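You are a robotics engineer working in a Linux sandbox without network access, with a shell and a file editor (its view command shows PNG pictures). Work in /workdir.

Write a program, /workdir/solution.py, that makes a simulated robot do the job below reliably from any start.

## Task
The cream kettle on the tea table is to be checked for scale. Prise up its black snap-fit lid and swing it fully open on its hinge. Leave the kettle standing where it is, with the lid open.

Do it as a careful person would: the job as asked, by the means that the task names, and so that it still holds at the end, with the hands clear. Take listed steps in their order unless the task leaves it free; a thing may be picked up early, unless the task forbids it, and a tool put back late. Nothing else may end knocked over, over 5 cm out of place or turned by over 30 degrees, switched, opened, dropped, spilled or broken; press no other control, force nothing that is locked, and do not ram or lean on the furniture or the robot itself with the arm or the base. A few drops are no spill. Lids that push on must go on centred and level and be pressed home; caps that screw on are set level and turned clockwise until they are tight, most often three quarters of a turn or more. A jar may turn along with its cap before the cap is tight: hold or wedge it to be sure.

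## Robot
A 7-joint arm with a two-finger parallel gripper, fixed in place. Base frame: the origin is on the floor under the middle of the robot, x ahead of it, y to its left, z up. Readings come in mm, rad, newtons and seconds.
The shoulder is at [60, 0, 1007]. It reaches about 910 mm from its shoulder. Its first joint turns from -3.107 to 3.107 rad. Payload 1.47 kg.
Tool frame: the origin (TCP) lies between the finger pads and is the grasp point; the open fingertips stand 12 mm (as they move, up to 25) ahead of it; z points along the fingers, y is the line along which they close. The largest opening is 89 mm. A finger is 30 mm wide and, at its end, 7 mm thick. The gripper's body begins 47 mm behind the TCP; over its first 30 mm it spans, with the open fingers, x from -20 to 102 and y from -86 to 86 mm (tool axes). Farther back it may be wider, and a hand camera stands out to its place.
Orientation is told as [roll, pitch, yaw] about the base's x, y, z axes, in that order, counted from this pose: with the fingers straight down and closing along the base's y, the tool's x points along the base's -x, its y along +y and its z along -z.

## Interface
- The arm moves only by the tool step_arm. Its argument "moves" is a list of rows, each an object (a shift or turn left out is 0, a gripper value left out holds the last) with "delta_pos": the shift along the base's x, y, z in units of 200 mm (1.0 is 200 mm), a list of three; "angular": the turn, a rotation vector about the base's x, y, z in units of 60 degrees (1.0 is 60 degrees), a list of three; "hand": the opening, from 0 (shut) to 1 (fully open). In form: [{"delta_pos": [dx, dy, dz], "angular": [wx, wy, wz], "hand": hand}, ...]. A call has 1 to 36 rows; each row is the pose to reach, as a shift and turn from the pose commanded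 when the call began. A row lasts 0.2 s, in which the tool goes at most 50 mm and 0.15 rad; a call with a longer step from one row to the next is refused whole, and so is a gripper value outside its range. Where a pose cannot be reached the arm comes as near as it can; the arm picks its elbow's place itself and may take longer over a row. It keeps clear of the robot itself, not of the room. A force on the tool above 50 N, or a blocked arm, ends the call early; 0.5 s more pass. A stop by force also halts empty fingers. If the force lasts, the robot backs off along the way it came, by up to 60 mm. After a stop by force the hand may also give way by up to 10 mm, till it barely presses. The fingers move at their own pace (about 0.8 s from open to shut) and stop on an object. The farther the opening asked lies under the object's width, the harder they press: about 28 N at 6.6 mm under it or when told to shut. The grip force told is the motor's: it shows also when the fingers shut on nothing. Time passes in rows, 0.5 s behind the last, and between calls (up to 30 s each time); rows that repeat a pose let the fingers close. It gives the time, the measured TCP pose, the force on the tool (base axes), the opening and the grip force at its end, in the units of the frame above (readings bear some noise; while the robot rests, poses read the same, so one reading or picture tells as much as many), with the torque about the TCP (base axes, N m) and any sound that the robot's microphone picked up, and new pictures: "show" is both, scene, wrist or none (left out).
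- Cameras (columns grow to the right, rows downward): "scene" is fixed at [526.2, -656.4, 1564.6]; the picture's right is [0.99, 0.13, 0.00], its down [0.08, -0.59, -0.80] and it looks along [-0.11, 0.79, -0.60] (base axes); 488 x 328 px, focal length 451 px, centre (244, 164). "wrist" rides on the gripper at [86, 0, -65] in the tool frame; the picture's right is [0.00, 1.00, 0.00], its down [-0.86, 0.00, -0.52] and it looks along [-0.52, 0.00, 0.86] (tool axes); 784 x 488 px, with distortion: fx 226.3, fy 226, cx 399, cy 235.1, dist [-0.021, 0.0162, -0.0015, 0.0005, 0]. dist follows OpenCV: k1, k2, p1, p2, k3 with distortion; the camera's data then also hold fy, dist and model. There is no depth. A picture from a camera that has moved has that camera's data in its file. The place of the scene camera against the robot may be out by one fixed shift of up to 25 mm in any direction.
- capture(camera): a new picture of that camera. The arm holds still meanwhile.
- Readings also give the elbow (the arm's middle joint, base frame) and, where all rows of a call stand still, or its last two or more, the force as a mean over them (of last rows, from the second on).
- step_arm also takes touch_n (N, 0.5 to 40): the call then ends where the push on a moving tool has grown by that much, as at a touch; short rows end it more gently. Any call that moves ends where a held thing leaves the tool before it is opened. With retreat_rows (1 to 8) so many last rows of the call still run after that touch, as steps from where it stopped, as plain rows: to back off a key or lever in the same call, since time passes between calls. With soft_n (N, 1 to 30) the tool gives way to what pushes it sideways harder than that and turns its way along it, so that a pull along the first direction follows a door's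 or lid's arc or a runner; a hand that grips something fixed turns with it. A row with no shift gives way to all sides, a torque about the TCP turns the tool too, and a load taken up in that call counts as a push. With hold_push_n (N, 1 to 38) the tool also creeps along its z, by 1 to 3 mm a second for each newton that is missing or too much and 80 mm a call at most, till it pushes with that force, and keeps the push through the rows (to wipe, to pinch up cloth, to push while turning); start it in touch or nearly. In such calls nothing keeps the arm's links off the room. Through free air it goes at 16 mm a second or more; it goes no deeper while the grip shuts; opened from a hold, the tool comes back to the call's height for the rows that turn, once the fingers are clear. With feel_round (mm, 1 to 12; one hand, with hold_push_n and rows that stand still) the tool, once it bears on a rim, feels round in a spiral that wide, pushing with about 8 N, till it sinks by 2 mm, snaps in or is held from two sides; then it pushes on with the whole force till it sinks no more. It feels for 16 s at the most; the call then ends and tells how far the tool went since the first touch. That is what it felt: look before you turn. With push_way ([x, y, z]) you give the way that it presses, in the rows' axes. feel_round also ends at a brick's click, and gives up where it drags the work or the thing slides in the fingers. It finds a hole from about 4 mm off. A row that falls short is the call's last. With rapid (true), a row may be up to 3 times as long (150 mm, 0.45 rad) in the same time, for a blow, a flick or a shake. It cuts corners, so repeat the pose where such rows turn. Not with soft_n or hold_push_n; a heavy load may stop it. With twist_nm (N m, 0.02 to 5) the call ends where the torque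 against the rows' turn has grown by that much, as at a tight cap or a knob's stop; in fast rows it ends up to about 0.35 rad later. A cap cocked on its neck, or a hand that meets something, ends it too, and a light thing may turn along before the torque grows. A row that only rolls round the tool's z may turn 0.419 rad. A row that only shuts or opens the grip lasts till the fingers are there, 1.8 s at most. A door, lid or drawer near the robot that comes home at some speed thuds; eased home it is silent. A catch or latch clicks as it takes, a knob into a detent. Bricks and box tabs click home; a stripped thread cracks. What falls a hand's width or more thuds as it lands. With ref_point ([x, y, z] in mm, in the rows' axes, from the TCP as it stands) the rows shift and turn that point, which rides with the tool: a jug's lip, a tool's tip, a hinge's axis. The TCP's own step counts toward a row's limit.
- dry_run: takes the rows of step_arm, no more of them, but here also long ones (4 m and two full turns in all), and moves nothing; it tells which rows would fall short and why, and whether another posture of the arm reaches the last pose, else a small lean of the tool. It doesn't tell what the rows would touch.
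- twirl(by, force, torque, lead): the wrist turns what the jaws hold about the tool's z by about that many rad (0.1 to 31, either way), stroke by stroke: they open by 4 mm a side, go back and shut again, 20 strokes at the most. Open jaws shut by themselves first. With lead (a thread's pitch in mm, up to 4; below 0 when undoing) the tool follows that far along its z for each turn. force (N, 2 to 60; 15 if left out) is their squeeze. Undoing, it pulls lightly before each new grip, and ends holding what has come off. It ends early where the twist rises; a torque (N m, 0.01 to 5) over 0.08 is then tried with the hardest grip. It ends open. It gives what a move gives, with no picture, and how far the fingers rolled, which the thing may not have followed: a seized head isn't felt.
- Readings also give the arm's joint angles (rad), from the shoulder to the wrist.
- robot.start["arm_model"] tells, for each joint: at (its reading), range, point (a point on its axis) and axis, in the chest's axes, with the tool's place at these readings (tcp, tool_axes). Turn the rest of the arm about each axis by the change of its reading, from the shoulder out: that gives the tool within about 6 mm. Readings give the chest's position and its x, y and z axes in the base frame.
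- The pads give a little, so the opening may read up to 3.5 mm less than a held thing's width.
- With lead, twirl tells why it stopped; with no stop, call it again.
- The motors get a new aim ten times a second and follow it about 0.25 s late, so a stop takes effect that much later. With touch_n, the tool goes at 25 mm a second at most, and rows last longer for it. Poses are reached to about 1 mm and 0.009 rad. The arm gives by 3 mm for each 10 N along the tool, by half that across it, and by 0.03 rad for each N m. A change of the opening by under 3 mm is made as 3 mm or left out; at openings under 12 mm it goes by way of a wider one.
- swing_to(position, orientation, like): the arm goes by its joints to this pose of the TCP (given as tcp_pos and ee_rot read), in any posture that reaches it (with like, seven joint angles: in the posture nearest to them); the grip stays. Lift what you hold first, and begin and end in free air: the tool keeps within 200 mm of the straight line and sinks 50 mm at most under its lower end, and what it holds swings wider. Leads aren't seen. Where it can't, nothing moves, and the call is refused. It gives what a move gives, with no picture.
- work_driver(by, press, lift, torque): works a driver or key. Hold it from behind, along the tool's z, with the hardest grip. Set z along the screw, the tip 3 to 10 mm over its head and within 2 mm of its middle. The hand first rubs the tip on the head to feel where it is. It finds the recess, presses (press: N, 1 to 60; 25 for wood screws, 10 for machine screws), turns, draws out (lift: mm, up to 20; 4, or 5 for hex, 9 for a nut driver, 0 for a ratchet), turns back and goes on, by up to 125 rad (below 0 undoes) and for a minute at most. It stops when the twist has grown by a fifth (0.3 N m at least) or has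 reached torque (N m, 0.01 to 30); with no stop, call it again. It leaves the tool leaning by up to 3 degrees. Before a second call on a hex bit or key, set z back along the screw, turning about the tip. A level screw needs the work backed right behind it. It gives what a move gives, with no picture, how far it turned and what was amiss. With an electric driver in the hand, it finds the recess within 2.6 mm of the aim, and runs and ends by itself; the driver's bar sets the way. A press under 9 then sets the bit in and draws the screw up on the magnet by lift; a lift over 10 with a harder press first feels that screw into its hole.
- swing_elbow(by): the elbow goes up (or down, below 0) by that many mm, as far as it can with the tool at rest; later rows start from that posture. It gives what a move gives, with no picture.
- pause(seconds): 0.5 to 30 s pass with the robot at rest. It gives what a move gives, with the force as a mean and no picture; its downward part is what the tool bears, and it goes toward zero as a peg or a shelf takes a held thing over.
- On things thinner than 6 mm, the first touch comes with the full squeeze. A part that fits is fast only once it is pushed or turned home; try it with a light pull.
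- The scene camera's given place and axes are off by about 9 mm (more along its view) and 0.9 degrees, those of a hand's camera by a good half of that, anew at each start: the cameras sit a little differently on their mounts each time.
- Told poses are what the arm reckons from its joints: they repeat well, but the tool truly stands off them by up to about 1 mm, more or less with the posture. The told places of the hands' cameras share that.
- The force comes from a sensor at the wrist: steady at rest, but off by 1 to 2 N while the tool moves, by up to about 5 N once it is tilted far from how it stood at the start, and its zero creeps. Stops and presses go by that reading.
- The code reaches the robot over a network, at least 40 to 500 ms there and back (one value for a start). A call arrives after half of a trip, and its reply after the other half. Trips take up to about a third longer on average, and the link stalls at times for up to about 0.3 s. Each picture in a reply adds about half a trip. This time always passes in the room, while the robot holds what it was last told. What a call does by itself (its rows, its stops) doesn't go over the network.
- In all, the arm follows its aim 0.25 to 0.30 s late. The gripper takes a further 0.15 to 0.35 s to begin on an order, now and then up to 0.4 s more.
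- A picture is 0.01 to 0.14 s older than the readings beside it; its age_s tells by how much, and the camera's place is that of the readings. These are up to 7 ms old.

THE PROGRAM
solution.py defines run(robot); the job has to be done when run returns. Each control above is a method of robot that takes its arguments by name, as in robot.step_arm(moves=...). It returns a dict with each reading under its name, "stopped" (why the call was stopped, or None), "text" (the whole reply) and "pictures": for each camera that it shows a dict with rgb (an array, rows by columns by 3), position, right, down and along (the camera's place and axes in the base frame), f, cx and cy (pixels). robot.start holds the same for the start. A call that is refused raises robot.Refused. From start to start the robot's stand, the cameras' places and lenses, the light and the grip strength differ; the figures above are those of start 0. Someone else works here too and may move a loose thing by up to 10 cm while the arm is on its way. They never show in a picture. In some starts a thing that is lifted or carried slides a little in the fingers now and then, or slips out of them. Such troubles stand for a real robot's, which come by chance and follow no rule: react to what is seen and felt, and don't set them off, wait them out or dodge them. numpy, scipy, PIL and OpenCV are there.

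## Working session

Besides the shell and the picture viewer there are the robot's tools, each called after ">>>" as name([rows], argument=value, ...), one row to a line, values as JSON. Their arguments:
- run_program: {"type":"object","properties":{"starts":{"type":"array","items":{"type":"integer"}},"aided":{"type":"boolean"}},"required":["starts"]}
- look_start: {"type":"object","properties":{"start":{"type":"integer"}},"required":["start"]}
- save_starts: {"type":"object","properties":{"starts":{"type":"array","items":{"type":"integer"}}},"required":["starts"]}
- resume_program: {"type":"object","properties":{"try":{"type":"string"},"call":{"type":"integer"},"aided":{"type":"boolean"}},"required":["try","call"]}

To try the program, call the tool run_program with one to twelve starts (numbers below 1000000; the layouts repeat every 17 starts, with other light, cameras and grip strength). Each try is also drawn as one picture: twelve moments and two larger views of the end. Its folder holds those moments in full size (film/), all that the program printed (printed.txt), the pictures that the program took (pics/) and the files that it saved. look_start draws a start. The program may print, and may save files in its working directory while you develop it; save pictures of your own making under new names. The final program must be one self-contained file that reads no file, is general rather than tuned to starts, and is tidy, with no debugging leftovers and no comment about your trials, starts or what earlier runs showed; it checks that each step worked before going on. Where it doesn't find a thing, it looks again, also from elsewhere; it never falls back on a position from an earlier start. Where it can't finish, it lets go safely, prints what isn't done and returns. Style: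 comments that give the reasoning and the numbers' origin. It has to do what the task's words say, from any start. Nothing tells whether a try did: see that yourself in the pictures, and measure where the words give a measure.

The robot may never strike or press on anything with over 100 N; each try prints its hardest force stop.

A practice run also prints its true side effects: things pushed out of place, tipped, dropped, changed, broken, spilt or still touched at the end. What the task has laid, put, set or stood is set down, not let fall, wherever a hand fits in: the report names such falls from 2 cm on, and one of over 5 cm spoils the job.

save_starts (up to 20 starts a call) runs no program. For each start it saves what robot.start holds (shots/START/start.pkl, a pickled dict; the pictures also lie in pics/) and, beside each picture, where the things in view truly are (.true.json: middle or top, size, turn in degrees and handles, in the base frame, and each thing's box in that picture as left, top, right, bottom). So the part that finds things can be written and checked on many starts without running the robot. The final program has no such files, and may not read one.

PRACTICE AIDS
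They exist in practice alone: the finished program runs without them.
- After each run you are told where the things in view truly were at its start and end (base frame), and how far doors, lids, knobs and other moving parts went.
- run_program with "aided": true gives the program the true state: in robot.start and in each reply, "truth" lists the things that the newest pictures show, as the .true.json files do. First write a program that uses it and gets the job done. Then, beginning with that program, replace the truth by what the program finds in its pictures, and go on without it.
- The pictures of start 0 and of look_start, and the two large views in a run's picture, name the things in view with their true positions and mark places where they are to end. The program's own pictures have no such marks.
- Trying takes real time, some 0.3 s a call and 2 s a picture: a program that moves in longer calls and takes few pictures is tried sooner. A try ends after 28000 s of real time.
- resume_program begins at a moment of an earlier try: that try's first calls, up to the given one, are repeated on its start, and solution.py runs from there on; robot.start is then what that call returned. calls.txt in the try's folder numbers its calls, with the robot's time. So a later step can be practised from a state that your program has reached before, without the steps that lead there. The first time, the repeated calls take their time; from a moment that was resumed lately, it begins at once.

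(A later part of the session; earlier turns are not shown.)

>>> run_program(starts=[200,311,422,533,644,755,866,977,1088,1199,2310,3421])

```text
start 200: the program ran to its end; ended at 45 s after 25 calls; force stops 0; side effects: none; picture: runs/023_start200/film.png
truly, at the start (base frame, mm): kettle lid middle [651.0, -213.0, 999.0], turned to -0.0 degrees (shut 0.0, open 82.0)
truly, at the end (base frame, mm): kettle lid middle [650.0, -264.0, 1056.0], turned to 82.0 degrees (shut 0.0, open 82.0); kettle middle [650.0, -242.0, 898.0], turned -91.0 degrees; kettle switch middle [553.0, -265.0, 822.0], turned to 0.0 degrees (shut 0.0, open 14.0); lunch box lid middle [787.0, -80.0, 867.0], turned to -0.0 degrees (shut 0.0, open 105.0); mug middle [750.0, -450.0, 847.0], turned -60.0 degrees
truly, parts that move: kettle lid turns from 0 (shut) to 82 (open) degrees: -0 at the start, -0 to 82 on the way, 82 at the end; kettle switch turns from 0 (shut) to 14 (open) degrees: -0 at the start, -0 to -0 on the way, 0 at the end; lunch box lid turns from 0 (shut) to 105 (open) degrees: -0 at the start, -0 to -0 on the way, -0 at the end
The lid stands open, seen at 82.4 degrees.

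start 311: the program ran to its end; ended at 48 s after 25 calls; force stops 0; side effects: none; picture: runs/023_start311/film.png
truly, at the start (base frame, mm): kettle lid middle [601.0, -164.0, 999.0], turned to -0.0 degrees (shut 0.0, open 82.0); kettle middle [600.0, -192.0, 898.0], turned -90.0 degrees
truly, at the end (base frame, mm): kettle lid middle [601.0, -213.0, 1056.0], turned to 82.0 degrees (shut 0.0, open 82.0); kettle middle [600.0, -191.0, 898.0], turned -90.0 degrees; kettle switch middle [504.0, -216.0, 822.0], turned to 0.0 degrees (shut 0.0, open 14.0); lunch box lid middle [737.0, -31.0, 867.0], turned to -0.0 degrees (shut 0.0, open 105.0); mug middle [700.0, -400.0, 847.0], turned -60.0 degrees
truly, parts that move: kettle lid turns from 0 (shut) to 82 (open) degrees: -0 at the start, -0 to 82 on the way, 82 at the end; kettle switch turns from 0 (shut) to 14 (open) degrees: -0 at the start, -0 to -0 on the way, 0 at the end; lunch box lid turns from 0 (shut) to 105 (open) degrees: -0 at the start, -0 to -0 on the way, -0 at the end; tea table left drawer slides from 0 (shut) to 336 (open) mm: 0 at the start, 0 to 0 on the way, 0 at the end
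The lid stands open, seen at 82.6 degrees.

start 422: the program ran to its end; ended at 49 s after 26 calls; force stops 0; side effects: none; picture: runs/023_start422/film.png
truly, at the start (base frame, mm): kettle lid middle [601.0, -164.0, 999.0], turned to -0.0 degrees (shut 0.0, open 82.0)
truly, at the end (base frame, mm): kettle lid middle [601.0, -214.0, 1056.0], turned to 82.0 degrees (shut 0.0, open 82.0); kettle middle [600.0, -192.0, 898.0], turned -90.0 degrees; kettle switch middle [504.0, -216.0, 822.0], turned to 0.0 degrees (shut 0.0, open 14.0); lunch box lid middle [737.0, -31.0, 867.0], turned to -0.0 degrees (shut 0.0, open 105.0); mug middle [700.0, -400.0, 847.0], turned -60.0 degrees
truly, parts that move: kettle lid turns from 0 (shut) to 82 (open) degrees: -0 at the start, -0 to 82 on the way, 82 at the end; kettle switch turns from 0 (shut) to 14 (open) degrees: -0 at the start, -0 to -0 on the way, 0 at the end; lunch box lid turns from 0 (shut) to 105 (open) degrees: -0 at the start, -0 to -0 on the way, -0 at the end; tea table left drawer slides from 0 (shut) to 336 (open) mm: 0 at the start, 0 to 0 on the way, 0 at the end
The lid stands open, seen at 82.8 degrees.

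start 533: the program ran to its end; ended at 50 s after 25 calls; force stops 0; side effects: none; picture: runs/023_start533/film.png
truly, at the start (base frame, mm): kettle lid middle [651.0, -114.0, 999.0], turned to -0.0 degrees (shut 0.0, open 82.0)
truly, at the end (base frame, mm): kettle lid middle [650.0, -165.0, 1056.0], turned to 81.8 degrees (shut 0.0, open 82.0); kettle middle [650.0, -143.0, 898.0], turned -91.0 degrees; kettle switch middle [553.0, -165.0, 822.0], turned to 0.0 degrees (shut 0.0, open 14.0); lunch box lid middle [787.0, 19.0, 867.0], turned to -0.0 degrees (shut 0.0, open 105.0); mug middle [750.0, -350.0, 847.0], turned -60.0 degrees
truly, parts that move: kettle lid turns from 0 (shut) to 82 (open) degrees: -0 at the start, -0 to 82 on the way, 81.8 at the end; kettle switch turns from 0 (shut) to 14 (open) degrees: -0 at the start, -0 to -0 on the way, 0 at the end; lunch box lid turns from 0 (shut) to 105 (open) degrees: -0 at the start, -0 to -0 on the way, -0 at the end; tea table left drawer slides from 0 (shut) to 336 (open) mm: 0 at the start, 0 to 0 on the way, 0 at the end
The lid stands open, seen at 82.3 degrees.

start 644: the program ran to its end; ended at 57 s after 26 calls; force stops 0; side effects: none; picture: runs/023_start644/film.png
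truly, at the start (base frame, mm): kettle lid middle [650.0, -214.0, 999.0], turned to -0.0 degrees (shut 0.0, open 82.0)
truly, at the end (base frame, mm): kettle lid middle [650.0, -263.0, 1056.0], turned to 82.0 degrees (shut 0.0, open 82.0); kettle middle [650.0, -241.0, 898.0], turned -90.0 degrees; kettle switch middle [553.0, -266.0, 822.0], turned to 0.0 degrees (shut 0.0, open 14.0); lunch box lid middle [787.0, -81.0, 867.0], turned to -0.0 degrees (shut 0.0, open 105.0); mug middle [750.0, -450.0, 847.0], turned -60.0 degrees
truly, parts that move: kettle lid turns from 0 (shut) to 82 (open) degrees: -0 at the start, -0 to 82 on the way, 82 at the end; kettle switch turns from 0 (shut) to 14 (open) degrees: -0 at the start, -0 to -0 on the way, 0 at the end; lunch box lid turns from 0 (shut) to 105 (open) degrees: -0 at the start, -0 to -0 on the way, -0 at the end; tea table left drawer slides from 0 (shut) to 336 (open) mm: 0 at the start, 0 to 0 on the way, 0 at the end
The lid stands open, seen at 82.5 degrees.

start 755: the program ran to its end; ended at 53 s after 25 calls; force stops 0; side effects: none; picture: runs/023_start755/film.png
truly, at the start (base frame, mm): kettle lid middle [650.0, -214.0, 999.0], turned to -0.0 degrees (shut 0.0, open 82.0); kettle switch middle [553.0, -266.0, 822.0], turned to -0.0 degrees (shut 0.0, open 14.0); kettle middle [650.0, -242.0, 898.0], turned -90.0 degrees
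truly, at the end (base frame, mm): kettle lid middle [650.0, -264.0, 1056.0], turned to 82.0 degrees (shut 0.0, open 82.0); kettle middle [650.0, -242.0, 898.0], turned -90.0 degrees; kettle switch middle [553.0, -266.0, 822.0], turned to 0.0 degrees (shut 0.0, open 14.0); lunch box lid middle [787.0, -81.0, 867.0], turned to -0.0 degrees (shut 0.0, open 105.0); mug middle [750.0, -450.0, 847.0], turned -60.0 degrees
truly, parts that move: kettle lid turns from 0 (shut) to 82 (open) degrees: -0 at the start, -0 to 82 on the way, 82 at the end; kettle switch turns from 0 (shut) to 14 (open) degrees: -0 at the start, -0 to -0 on the way, 0 at the end; lunch box lid turns from 0 (shut) to 105 (open) degrees: -0 at the start, -0 to -0 on the way, -0 at the end; tea table left drawer slides from 0 (shut) to 336 (open) mm: 0 at the start, 0 to 0 on the way, 0 at the end
The lid stands open, seen at 82.4 degrees.

start 866: the program ran to its end; ended at 46 s after 25 calls; force stops 0; side effects: none; picture: runs/023_start866/film.png
truly, at the start (base frame, mm): kettle lid middle [601.0, -163.0, 999.0], turned to -0.0 degrees (shut 0.0, open 82.0)
truly, at the end (base frame, mm): kettle lid middle [601.0, -213.0, 1056.0], turned to 81.7 degrees (shut 0.0, open 82.0); kettle middle [600.0, -192.0, 898.0], turned -90.0 degrees; kettle switch middle [503.0, -216.0, 822.0], turned to 0.0 degrees (shut 0.0, open 14.0); lunch box lid middle [737.0, -30.0, 867.0], turned to -0.0 degrees (shut 0.0, open 105.0); mug middle [700.0, -400.0, 847.0], turned -60.0 degrees
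truly, parts that move: kettle lid turns from 0 (shut) to 82 (open) degrees: -0 at the start, -0 to 82 on the way, 81.7 at the end; kettle switch turns from 0 (shut) to 14 (open) degrees: -0 at the start, -0 to -0 on the way, 0 at the end; lunch box lid turns from 0 (shut) to 105 (open) degrees: -0 at the start, -0 to -0 on the way, -0 at the end; tea table left drawer slides from 0 (shut) to 336 (open) mm: 0 at the start, 0 to 0 on the way, 0 at the end
The lid stands open, seen at 82.4 degrees.

start 977: the program ran to its end; ended at 52 s after 25 calls; force stops 0; side effects: none; picture: runs/023_start977/film.png
truly, at the start (base frame, mm): kettle lid middle [601.0, -164.0, 999.0], turned to -0.0 degrees (shut 0.0, open 82.0)
truly, at the end (base frame, mm): kettle lid middle [600.0, -213.0, 1056.0], turned to 81.8 degrees (shut 0.0, open 82.0); kettle middle [600.0, -192.0, 898.0], turned -90.0 degrees; kettle switch middle [503.0, -216.0, 822.0], turned to 0.0 degrees (shut 0.0, open 14.0); lunch box lid middle [737.0, -31.0, 867.0], turned to -0.0 degrees (shut 0.0, open 105.0); mug middle [700.0, -400.0, 847.0], turned -60.0 degrees
truly, parts that move: kettle lid turns from 0 (shut) to 82 (open) degrees: -0 at the start, -0 to 82 on the way, 81.8 at the end; kettle switch turns from 0 (shut) to 14 (open) degrees: -0 at the start, -0 to -0 on the way, 0 at the end; lunch box lid turns from 0 (shut) to 105 (open) degrees: -0 at the start, -0 to -0 on the way, -0 at the end; tea table left drawer slides from 0 (shut) to 336 (open) mm: 0 at the start, 0 to 0 on the way, 0 at the end
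The lid stands open, seen at 82.2 degrees.

start 1088: the program ran to its end; ended at 44 s after 25 calls; force stops 0; side effects: none; picture: runs/023_start1088/film.png
truly, at the start (base frame, mm): kettle lid middle [651.0, -114.0, 999.0], turned to -0.0 degrees (shut 0.0, open 82.0)
truly, at the end (base frame, mm): kettle lid middle [651.0, -163.0, 1056.0], turned to 81.8 degrees (shut 0.0, open 82.0); kettle middle [650.0, -142.0, 898.0], turned -90.0 degrees; kettle switch middle [553.0, -166.0, 822.0], turned to 0.0 degrees (shut 0.0, open 14.0); lunch box lid middle [787.0, 19.0, 867.0], turned to -0.0 degrees (shut 0.0, open 105.0); mug middle [750.0, -350.0, 847.0], turned -60.0 degrees
truly, parts that move: kettle lid turns from 0 (shut) to 82 (open) degrees: -0 at the start, -0 to 82 on the way, 81.8 at the end; kettle switch turns from 0 (shut) to 14 (open) degrees: -0 at the start, -0 to -0 on the way, 0 at the end; lunch box lid turns from 0 (shut) to 105 (open) degrees: -0 at the start, -0 to -0 on the way, -0 at the end; tea table left drawer slides from 0 (shut) to 336 (open) mm: 0 at the start, 0 to 0 on the way, 0 at the end
The lid stands open, seen at 82.3 degrees.

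start 1199: the program ran to its end; ended at 49 s after 25 calls; force stops 0; side effects: none; picture: runs/023_start1199/film.png
truly, at the start (base frame, mm): kettle lid middle [651.0, -113.0, 999.0], turned to -0.0 degrees (shut 0.0, open 82.0)
truly, at the end (base frame, mm): kettle lid middle [651.0, -163.0, 1056.0], turned to 82.0 degrees (shut 0.0, open 82.0); kettle middle [650.0, -141.0, 898.0], turned -90.0 degrees; kettle switch middle [554.0, -166.0, 822.0], turned to 0.0 degrees (shut 0.0, open 14.0); lunch box lid middle [787.0, 20.0, 867.0], turned to -0.0 degrees (shut 0.0, open 105.0); mug middle [750.0, -350.0, 847.0], turned -60.0 degrees
truly, parts that move: kettle lid turns from 0 (shut) to 82 (open) degrees: -0 at the start, -0 to 82 on the way, 82 at the end; kettle switch turns from 0 (shut) to 14 (open) degrees: -0 at the start, -0 to -0 on the way, 0 at the end; lunch box lid turns from 0 (shut) to 105 (open) degrees: -0 at the start, -0 to -0 on the way, -0 at the end; tea table left drawer slides from 0 (shut) to 336 (open) mm: 0 at the start, 0 to 0 on the way, 0 at the end
The lid stands open, seen at 82.4 degrees.

start 2310: the program ran to its end; ended at 54 s after 25 calls; force stops 0; side effects: none; picture: runs/023_start2310/film.png
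truly, at the start (base frame, mm): kettle lid middle [650.0, -214.0, 999.0], turned to -0.0 degrees (shut 0.0, open 82.0)
truly, at the end (base frame, mm): kettle lid middle [651.0, -263.0, 1056.0], turned to 81.8 degrees (shut 0.0, open 82.0); kettle middle [650.0, -242.0, 898.0], turned -90.0 degrees; kettle switch middle [553.0, -266.0, 822.0], turned to 0.0 degrees (shut 0.0, open 14.0); lunch box lid middle [787.0, -81.0, 867.0], turned to -0.0 degrees (shut 0.0, open 105.0); mug middle [750.0, -450.0, 847.0], turned -60.0 degrees
truly, parts that move: kettle lid turns from 0 (shut) to 82 (open) degrees: -0 at the start, -0 to 82 on the way, 81.8 at the end; kettle switch turns from 0 (shut) to 14 (open) degrees: -0 at the start, -0 to -0 on the way, 0 at the end; lunch box lid turns from 0 (shut) to 105 (open) degrees: -0 at the start, -0 to -0 on the way, -0 at the end; tea table left drawer slides from 0 (shut) to 336 (open) mm: 0 at the start, 0 to 0 on the way, 0 at the end
The lid stands open, seen at 82.2 degrees.

start 3421: the program ran to its end; ended at 51 s after 25 calls; force stops 0; side effects: none; picture: runs/023_start3421/film.png
truly, at the start (base frame, mm): kettle lid middle [651.0, -213.0, 999.0], turned to -0.0 degrees (shut 0.0, open 82.0)
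truly, at the end (base frame, mm): kettle lid middle [650.0, -263.0, 1056.0], turned to 81.8 degrees (shut 0.0, open 82.0); kettle middle [650.0, -242.0, 898.0], turned -90.0 degrees; kettle switch middle [553.0, -266.0, 822.0], turned to 0.0 degrees (shut 0.0, open 14.0); lunch box lid middle [787.0, -80.0, 867.0], turned to -0.0 degrees (shut 0.0, open 105.0); mug middle [750.0, -450.0, 847.0], turned -60.0 degrees
truly, parts that move: kettle lid turns from 0 (shut) to 82 (open) degrees: -0 at the start, -0 to 82 on the way, 81.8 at the end; kettle switch turns from 0 (shut) to 14 (open) degrees: -0 at the start, -0 to -0 on the way, 0 at the end; lunch box lid turns from 0 (shut) to 105 (open) degrees: -0 at the start, -0 to -0 on the way, -0 at the end; tea table left drawer slides from 0 (shut) to 336 (open) mm: 0 at the start, 0 to 0 on the way, 0 at the end
The lid stands open, seen at 82.3 degrees.
```

View /workdir/runs/023_start866/film.png

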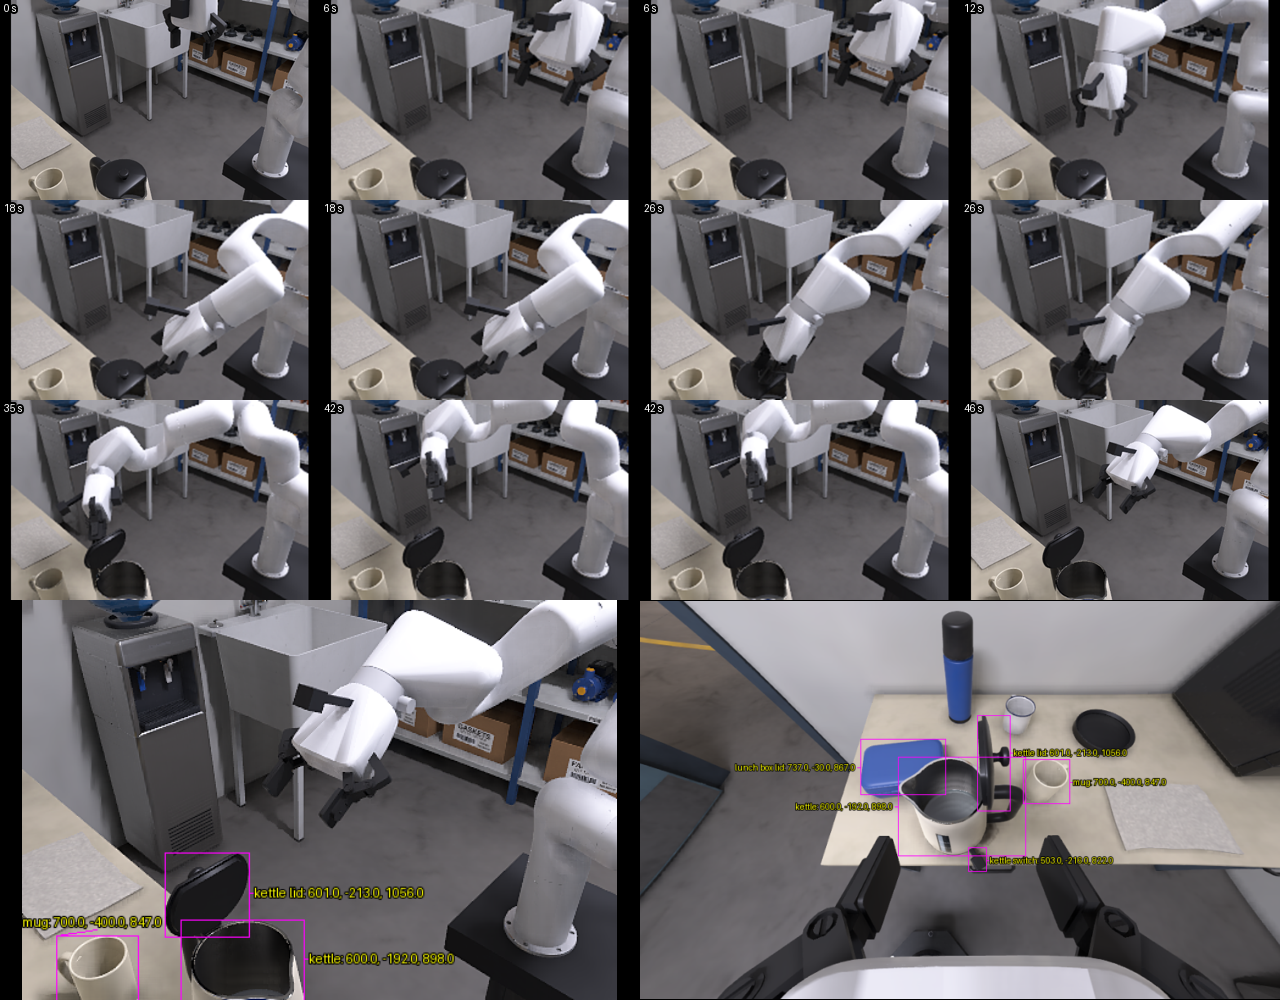

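>>> run_program(starts=[5003,17041,28777,90210,123456,250001,333333,404040,567890,678123,808017,999983])

```text
start 5003: the program ran to its end; ended at 46 s after 25 calls; force stops 0; side effects: none; picture: runs/024_start5003/film.png
truly, at the start (base frame, mm): kettle lid middle [601.0, -163.0, 999.0], turned to -0.0 degrees (shut 0.0, open 82.0)
truly, at the end (base frame, mm): kettle lid middle [601.0, -213.0, 1056.0], turned to 82.0 degrees (shut 0.0, open 82.0); kettle middle [600.0, -192.0, 898.0], turned -90.0 degrees; kettle switch middle [503.0, -215.0, 822.0], turned to 0.0 degrees (shut 0.0, open 14.0); lunch box lid middle [737.0, -30.0, 867.0], turned to -0.0 degrees (shut 0.0, open 105.0); mug middle [700.0, -400.0, 847.0], turned -60.0 degrees
truly, parts that move: kettle lid turns from 0 (shut) to 82 (open) degrees: -0 at the start, -0 to 82 on the way, 82 at the end; kettle switch turns from 0 (shut) to 14 (open) degrees: -0 at the start, -0 to -0 on the way, 0 at the end; lunch box lid turns from 0 (shut) to 105 (open) degrees: -0 at the start, -0 to -0 on the way, -0 at the end; tea table left drawer slides from 0 (shut) to 336 (open) mm: 0 at the start, 0 to 0 on the way, 0 at the end
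The lid stands open, seen at 82.8 degrees.

start 17041: the program ran to its end; ended at 52 s after 25 calls; force stops 0; side effects: none; picture: runs/024_start17041/film.png
truly, at the start (base frame, mm): kettle lid middle [650.0, -214.0, 999.0], turned to -0.0 degrees (shut 0.0, open 82.0)
truly, at the end (base frame, mm): kettle lid middle [651.0, -263.0, 1056.0], turned to 82.0 degrees (shut 0.0, open 82.0); kettle middle [650.0, -242.0, 898.0], turned -90.0 degrees; kettle switch middle [553.0, -266.0, 822.0], turned to 0.0 degrees (shut 0.0, open 14.0); lunch box lid middle [787.0, -81.0, 867.0], turned to -0.0 degrees (shut 0.0, open 105.0); mug middle [750.0, -450.0, 847.0], turned -60.0 degrees
truly, parts that move: kettle lid turns from 0 (shut) to 82 (open) degrees: -0 at the start, -0 to 82 on the way, 82 at the end; kettle switch turns from 0 (shut) to 14 (open) degrees: -0 at the start, -0 to -0 on the way, 0 at the end; lunch box lid turns from 0 (shut) to 105 (open) degrees: -0 at the start, -0 to -0 on the way, -0 at the end; tea table left drawer slides from 0 (shut) to 336 (open) mm: 0 at the start, 0 to 0 on the way, 0 at the end
The lid stands open, seen at 82.3 degrees.

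start 28777: the program ran to its end; ended at 48 s after 25 calls; force stops 0; side effects: none; picture: runs/024_start28777/film.png
truly, at the start (base frame, mm): kettle lid middle [651.0, -213.0, 999.0], turned to -0.0 degrees (shut 0.0, open 82.0)
truly, at the end (base frame, mm): kettle lid middle [650.0, -263.0, 1056.0], turned to 82.0 degrees (shut 0.0, open 82.0); kettle middle [650.0, -241.0, 898.0], turned -89.0 degrees; kettle switch middle [553.0, -266.0, 822.0], turned to 0.0 degrees (shut 0.0, open 14.0); lunch box lid middle [787.0, -80.0, 867.0], turned to -0.0 degrees (shut 0.0, open 105.0); mug middle [750.0, -450.0, 847.0], turned -60.0 degrees
truly, parts that move: kettle lid turns from 0 (shut) to 82 (open) degrees: -0 at the start, -0 to 82 on the way, 82 at the end; kettle switch turns from 0 (shut) to 14 (open) degrees: -0 at the start, -0 to -0 on the way, 0 at the end; lunch box lid turns from 0 (shut) to 105 (open) degrees: -0 at the start, -0 to -0 on the way, -0 at the end; tea table left drawer slides from 0 (shut) to 336 (open) mm: 0 at the start, 0 to 0 on the way, 0 at the end
The lid stands open, seen at 82.4 degrees.

start 90210: the program ran to its end; ended at 47 s after 25 calls; force stops 0; side effects: none; picture: runs/024_start90210/film.png
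truly, at the start (base frame, mm): kettle lid middle [601.0, -164.0, 999.0], turned to -0.0 degrees (shut 0.0, open 82.0)
truly, at the end (base frame, mm): kettle lid middle [601.0, -213.0, 1056.0], turned to 82.0 degrees (shut 0.0, open 82.0); kettle middle [600.0, -191.0, 898.0], turned -89.0 degrees; kettle switch middle [504.0, -217.0, 822.0], turned to 0.0 degrees (shut 0.0, open 14.0); lunch box lid middle [737.0, -31.0, 867.0], turned to -0.0 degrees (shut 0.0, open 105.0); mug middle [700.0, -400.0, 847.0], turned -60.0 degrees
truly, parts that move: kettle lid turns from 0 (shut) to 82 (open) degrees: -0 at the start, -0 to 82 on the way, 82 at the end; kettle switch turns from 0 (shut) to 14 (open) degrees: -0 at the start, -0 to -0 on the way, 0 at the end; lunch box lid turns from 0 (shut) to 105 (open) degrees: -0 at the start, -0 to -0 on the way, -0 at the end; tea table left drawer slides from 0 (shut) to 336 (open) mm: 0 at the start, 0 to 0 on the way, 0 at the end
The lid stands open, seen at 81.9 degrees.

start 123456: the program ran to its end; ended at 54 s after 25 calls; force stops 0; side effects: none; picture: runs/024_start123456/film.png
truly, at the start (base frame, mm): kettle lid middle [601.0, -164.0, 999.0], turned to -0.0 degrees (shut 0.0, open 82.0)
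truly, at the end (base frame, mm): kettle lid middle [601.0, -213.0, 1056.0], turned to 81.9 degrees (shut 0.0, open 82.0); kettle middle [600.0, -191.0, 898.0], turned -90.0 degrees; kettle switch middle [503.0, -215.0, 822.0], turned to 0.0 degrees (shut 0.0, open 14.0); lunch box lid middle [737.0, -31.0, 867.0], turned to -0.0 degrees (shut 0.0, open 105.0); mug middle [700.0, -400.0, 847.0], turned -60.0 degrees
truly, parts that move: kettle lid turns from 0 (shut) to 82 (open) degrees: -0 at the start, -0 to 82 on the way, 81.9 at the end; kettle switch turns from 0 (shut) to 14 (open) degrees: -0 at the start, -0 to -0 on the way, 0 at the end; lunch box lid turns from 0 (shut) to 105 (open) degrees: -0 at the start, -0 to -0 on the way, -0 at the end; tea table left drawer slides from 0 (shut) to 336 (open) mm: 0 at the start, 0 to 0 on the way, 0 at the end
The lid stands open, seen at 82.5 degrees.

start 250001: the program ran to its end; ended at 47 s after 26 calls; force stops 0; side effects: none; picture: runs/024_start250001/film.png
truly, at the start (base frame, mm): kettle lid middle [601.0, -164.0, 999.0], turned to -0.0 degrees (shut 0.0, open 82.0)
truly, at the end (base frame, mm): kettle lid middle [601.0, -213.0, 1056.0], turned to 81.9 degrees (shut 0.0, open 82.0); kettle middle [600.0, -191.0, 898.0], turned -90.0 degrees; kettle switch middle [504.0, -215.0, 822.0], turned to 0.0 degrees (shut 0.0, open 14.0); lunch box lid middle [737.0, -31.0, 867.0], turned to -0.0 degrees (shut 0.0, open 105.0); mug middle [700.0, -400.0, 847.0], turned -60.0 degrees
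truly, parts that move: kettle lid turns from 0 (shut) to 82 (open) degrees: -0 at the start, -0 to 82 on the way, 81.9 at the end; kettle switch turns from 0 (shut) to 14 (open) degrees: -0 at the start, -0 to -0 on the way, 0 at the end; lunch box lid turns from 0 (shut) to 105 (open) degrees: -0 at the start, -0 to -0 on the way, -0 at the end; tea table left drawer slides from 0 (shut) to 336 (open) mm: 0 at the start, 0 to 0 on the way, 0 at the end
The lid stands open, seen at 82.8 degrees.

start 333333: the program ran to its end; ended at 51 s after 25 calls; force stops 0; side effects: none; picture: runs/024_start333333/film.png
truly, at the start (base frame, mm): kettle lid middle [601.0, -164.0, 999.0], turned to -0.0 degrees (shut 0.0, open 82.0)
truly, at the end (base frame, mm): kettle lid middle [600.0, -213.0, 1056.0], turned to 82.0 degrees (shut 0.0, open 82.0); kettle middle [600.0, -191.0, 898.0], turned -90.0 degrees; kettle switch middle [503.0, -216.0, 822.0], turned to 0.0 degrees (shut 0.0, open 14.0); lunch box lid middle [737.0, -31.0, 867.0], turned to -0.0 degrees (shut 0.0, open 105.0); mug middle [700.0, -400.0, 847.0], turned -60.0 degrees
truly, parts that move: kettle lid turns from 0 (shut) to 82 (open) degrees: -0 at the start, -0 to 82 on the way, 82 at the end; kettle switch turns from 0 (shut) to 14 (open) degrees: -0 at the start, -0 to -0 on the way, 0 at the end; lunch box lid turns from 0 (shut) to 105 (open) degrees: -0 at the start, -0 to -0 on the way, -0 at the end; tea table left drawer slides from 0 (shut) to 336 (open) mm: 0 at the start, 0 to 0 on the way, 0 at the end
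The lid stands open, seen at 82.8 degrees.

start 404040: the program ran to its end; ended at 48 s after 26 calls; force stops 0; side effects: none; picture: runs/024_start404040/film.png
truly, at the start (base frame, mm): kettle lid middle [651.0, -213.0, 999.0], turned to -0.0 degrees (shut 0.0, open 82.0)
truly, at the end (base frame, mm): kettle lid middle [650.0, -264.0, 1056.0], turned to 81.8 degrees (shut 0.0, open 82.0); kettle middle [650.0, -242.0, 898.0], turned -91.0 degrees; kettle switch middle [553.0, -265.0, 822.0], turned to 0.0 degrees (shut 0.0, open 14.0); lunch box lid middle [787.0, -80.0, 867.0], turned to -0.0 degrees (shut 0.0, open 105.0); mug middle [750.0, -450.0, 847.0], turned -60.0 degrees
truly, parts that move: kettle lid turns from 0 (shut) to 82 (open) degrees: -0 at the start, -0 to 82 on the way, 81.8 at the end; kettle switch turns from 0 (shut) to 14 (open) degrees: -0 at the start, -0 to -0 on the way, 0 at the end; lunch box lid turns from 0 (shut) to 105 (open) degrees: -0 at the start, -0 to -0 on the way, -0 at the end; tea table left drawer slides from 0 (shut) to 336 (open) mm: 0 at the start, 0 to 0 on the way, 0 at the end
The lid stands open, seen at 82.7 degrees.

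start 567890: the program ran to its end; ended at 53 s after 25 calls; force stops 0; side effects: none; picture: runs/024_start567890/film.png
truly, at the start (base frame, mm): kettle lid middle [601.0, -164.0, 999.0], turned to -0.0 degrees (shut 0.0, open 82.0)
truly, at the end (base frame, mm): kettle lid middle [600.0, -214.0, 1056.0], turned to 82.0 degrees (shut 0.0, open 82.0); kettle middle [600.0, -192.0, 898.0], turned -90.0 degrees; kettle switch middle [503.0, -216.0, 822.0], turned to 0.0 degrees (shut 0.0, open 14.0); lunch box lid middle [737.0, -31.0, 867.0], turned to -0.0 degrees (shut 0.0, open 105.0); mug middle [700.0, -400.0, 847.0], turned -60.0 degrees
truly, parts that move: kettle lid turns from 0 (shut) to 82 (open) degrees: -0 at the start, -0 to 82 on the way, 82 at the end; kettle switch turns from 0 (shut) to 14 (open) degrees: -0 at the start, -0 to -0 on the way, 0 at the end; lunch box lid turns from 0 (shut) to 105 (open) degrees: -0 at the start, -0 to -0 on the way, -0 at the end; tea table left drawer slides from 0 (shut) to 336 (open) mm: 0 at the start, 0 to 0 on the way, 0 at the end
The lid stands open, seen at 82.9 degrees.

start 678123: the program ran to its end; ended at 52 s after 26 calls; force stops 0; side effects: none; picture: runs/024_start678123/film.png
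truly, at the start (base frame, mm): kettle lid middle [650.0, -214.0, 999.0], turned to -0.0 degrees (shut 0.0, open 82.0)
truly, at the end (base frame, mm): kettle lid middle [651.0, -264.0, 1056.0], turned to 82.0 degrees (shut 0.0, open 82.0); kettle middle [650.0, -242.0, 898.0], turned -90.0 degrees; kettle switch middle [554.0, -266.0, 822.0], turned to 0.0 degrees (shut 0.0, open 14.0); lunch box lid middle [787.0, -81.0, 867.0], turned to -0.0 degrees (shut 0.0, open 105.0); mug middle [750.0, -450.0, 847.0], turned -60.0 degrees
truly, parts that move: kettle lid turns from 0 (shut) to 82 (open) degrees: -0 at the start, -0 to 82 on the way, 82 at the end; kettle switch turns from 0 (shut) to 14 (open) degrees: -0 at the start, -0 to -0 on the way, 0 at the end; lunch box lid turns from 0 (shut) to 105 (open) degrees: -0 at the start, -0 to -0 on the way, -0 at the end; tea table left drawer slides from 0 (shut) to 336 (open) mm: 0 at the start, 0 to 0 on the way, 0 at the end
The lid stands open, seen at 82.6 degrees.

start 808017: the program ran to its end; ended at 47 s after 25 calls; force stops 0; side effects: none; picture: runs/024_start808017/film.png
truly, at the start (base frame, mm): kettle lid middle [650.0, -214.0, 999.0], turned to -0.0 degrees (shut 0.0, open 82.0)
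truly, at the end (base frame, mm): kettle lid middle [650.0, -264.0, 1056.0], turned to 82.0 degrees (shut 0.0, open 82.0); kettle middle [650.0, -242.0, 898.0], turned -90.0 degrees; kettle switch middle [553.0, -266.0, 822.0], turned to 0.0 degrees (shut 0.0, open 14.0); lunch box lid middle [787.0, -81.0, 867.0], turned to -0.0 degrees (shut 0.0, open 105.0); mug middle [750.0, -450.0, 847.0], turned -60.0 degrees
truly, parts that move: kettle lid turns from 0 (shut) to 82 (open) degrees: -0 at the start, -0 to 82 on the way, 82 at the end; kettle switch turns from 0 (shut) to 14 (open) degrees: -0 at the start, -0 to -0 on the way, 0 at the end; lunch box lid turns from 0 (shut) to 105 (open) degrees: -0 at the start, -0 to -0 on the way, -0 at the end; tea table left drawer slides from 0 (shut) to 336 (open) mm: 0 at the start, 0 to 0 on the way, 0 at the end
The lid stands open, seen at 82.3 degrees.

start 999983: the program ran to its end; ended at 45 s after 25 calls; force stops 0; side effects: none; picture: runs/024_start999983/film.png
truly, at the start (base frame, mm): kettle lid middle [651.0, -114.0, 999.0], turned to -0.0 degrees (shut 0.0, open 82.0)
truly, at the end (base frame, mm): kettle lid middle [651.0, -163.0, 1056.0], turned to 82.0 degrees (shut 0.0, open 82.0); kettle middle [650.0, -141.0, 898.0], turned -90.0 degrees; kettle switch middle [554.0, -165.0, 822.0], turned to 0.0 degrees (shut 0.0, open 14.0); lunch box lid middle [787.0, 19.0, 867.0], turned to -0.0 degrees (shut 0.0, open 105.0); mug middle [750.0, -350.0, 847.0], turned -60.0 degrees
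truly, parts that move: kettle lid turns from 0 (shut) to 82 (open) degrees: -0 at the start, -0 to 82 on the way, 82 at the end; kettle switch turns from 0 (shut) to 14 (open) degrees: -0 at the start, -0 to -0 on the way, 0 at the end; lunch box lid turns from 0 (shut) to 105 (open) degrees: -0 at the start, -0 to -0 on the way, -0 at the end; tea table left drawer slides from 0 (shut) to 336 (open) mm: 0 at the start, 0 to 0 on the way, 0 at the end
The lid stands open, seen at 82.4 degrees.
```

```bash
cd /workdir && cmp main.py solution.py && echo identical && grep -n "^import\|^from" solution.py && grep -c -i -E "EMULATED|development|truth|pickle" solution.py; tail -8 solution.py; cat runs/023_*/printed.txt runs/024_*/printed.txt | sed 's/[0-9.]* degrees/N degrees/' | sort | uniq -c
```

```text
identical
11:from collections import namedtuple
13:import cv2
14:import numpy as np
15:from scipy import ndimage
16:from scipy.spatial.transform import Rotation
0

def run(robot):
    job = Job(robot)
    amiss = job.do()
    if amiss is None:
        print(f"The lid stands open, seen at {job.kettle[ANGLE] / DEG:.1f} degrees.")
    else:
        print(f"Not done: the kettle's lid is not known to be fully open ({amiss}).")
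     24 The lid stands open, seen at N degrees.
```

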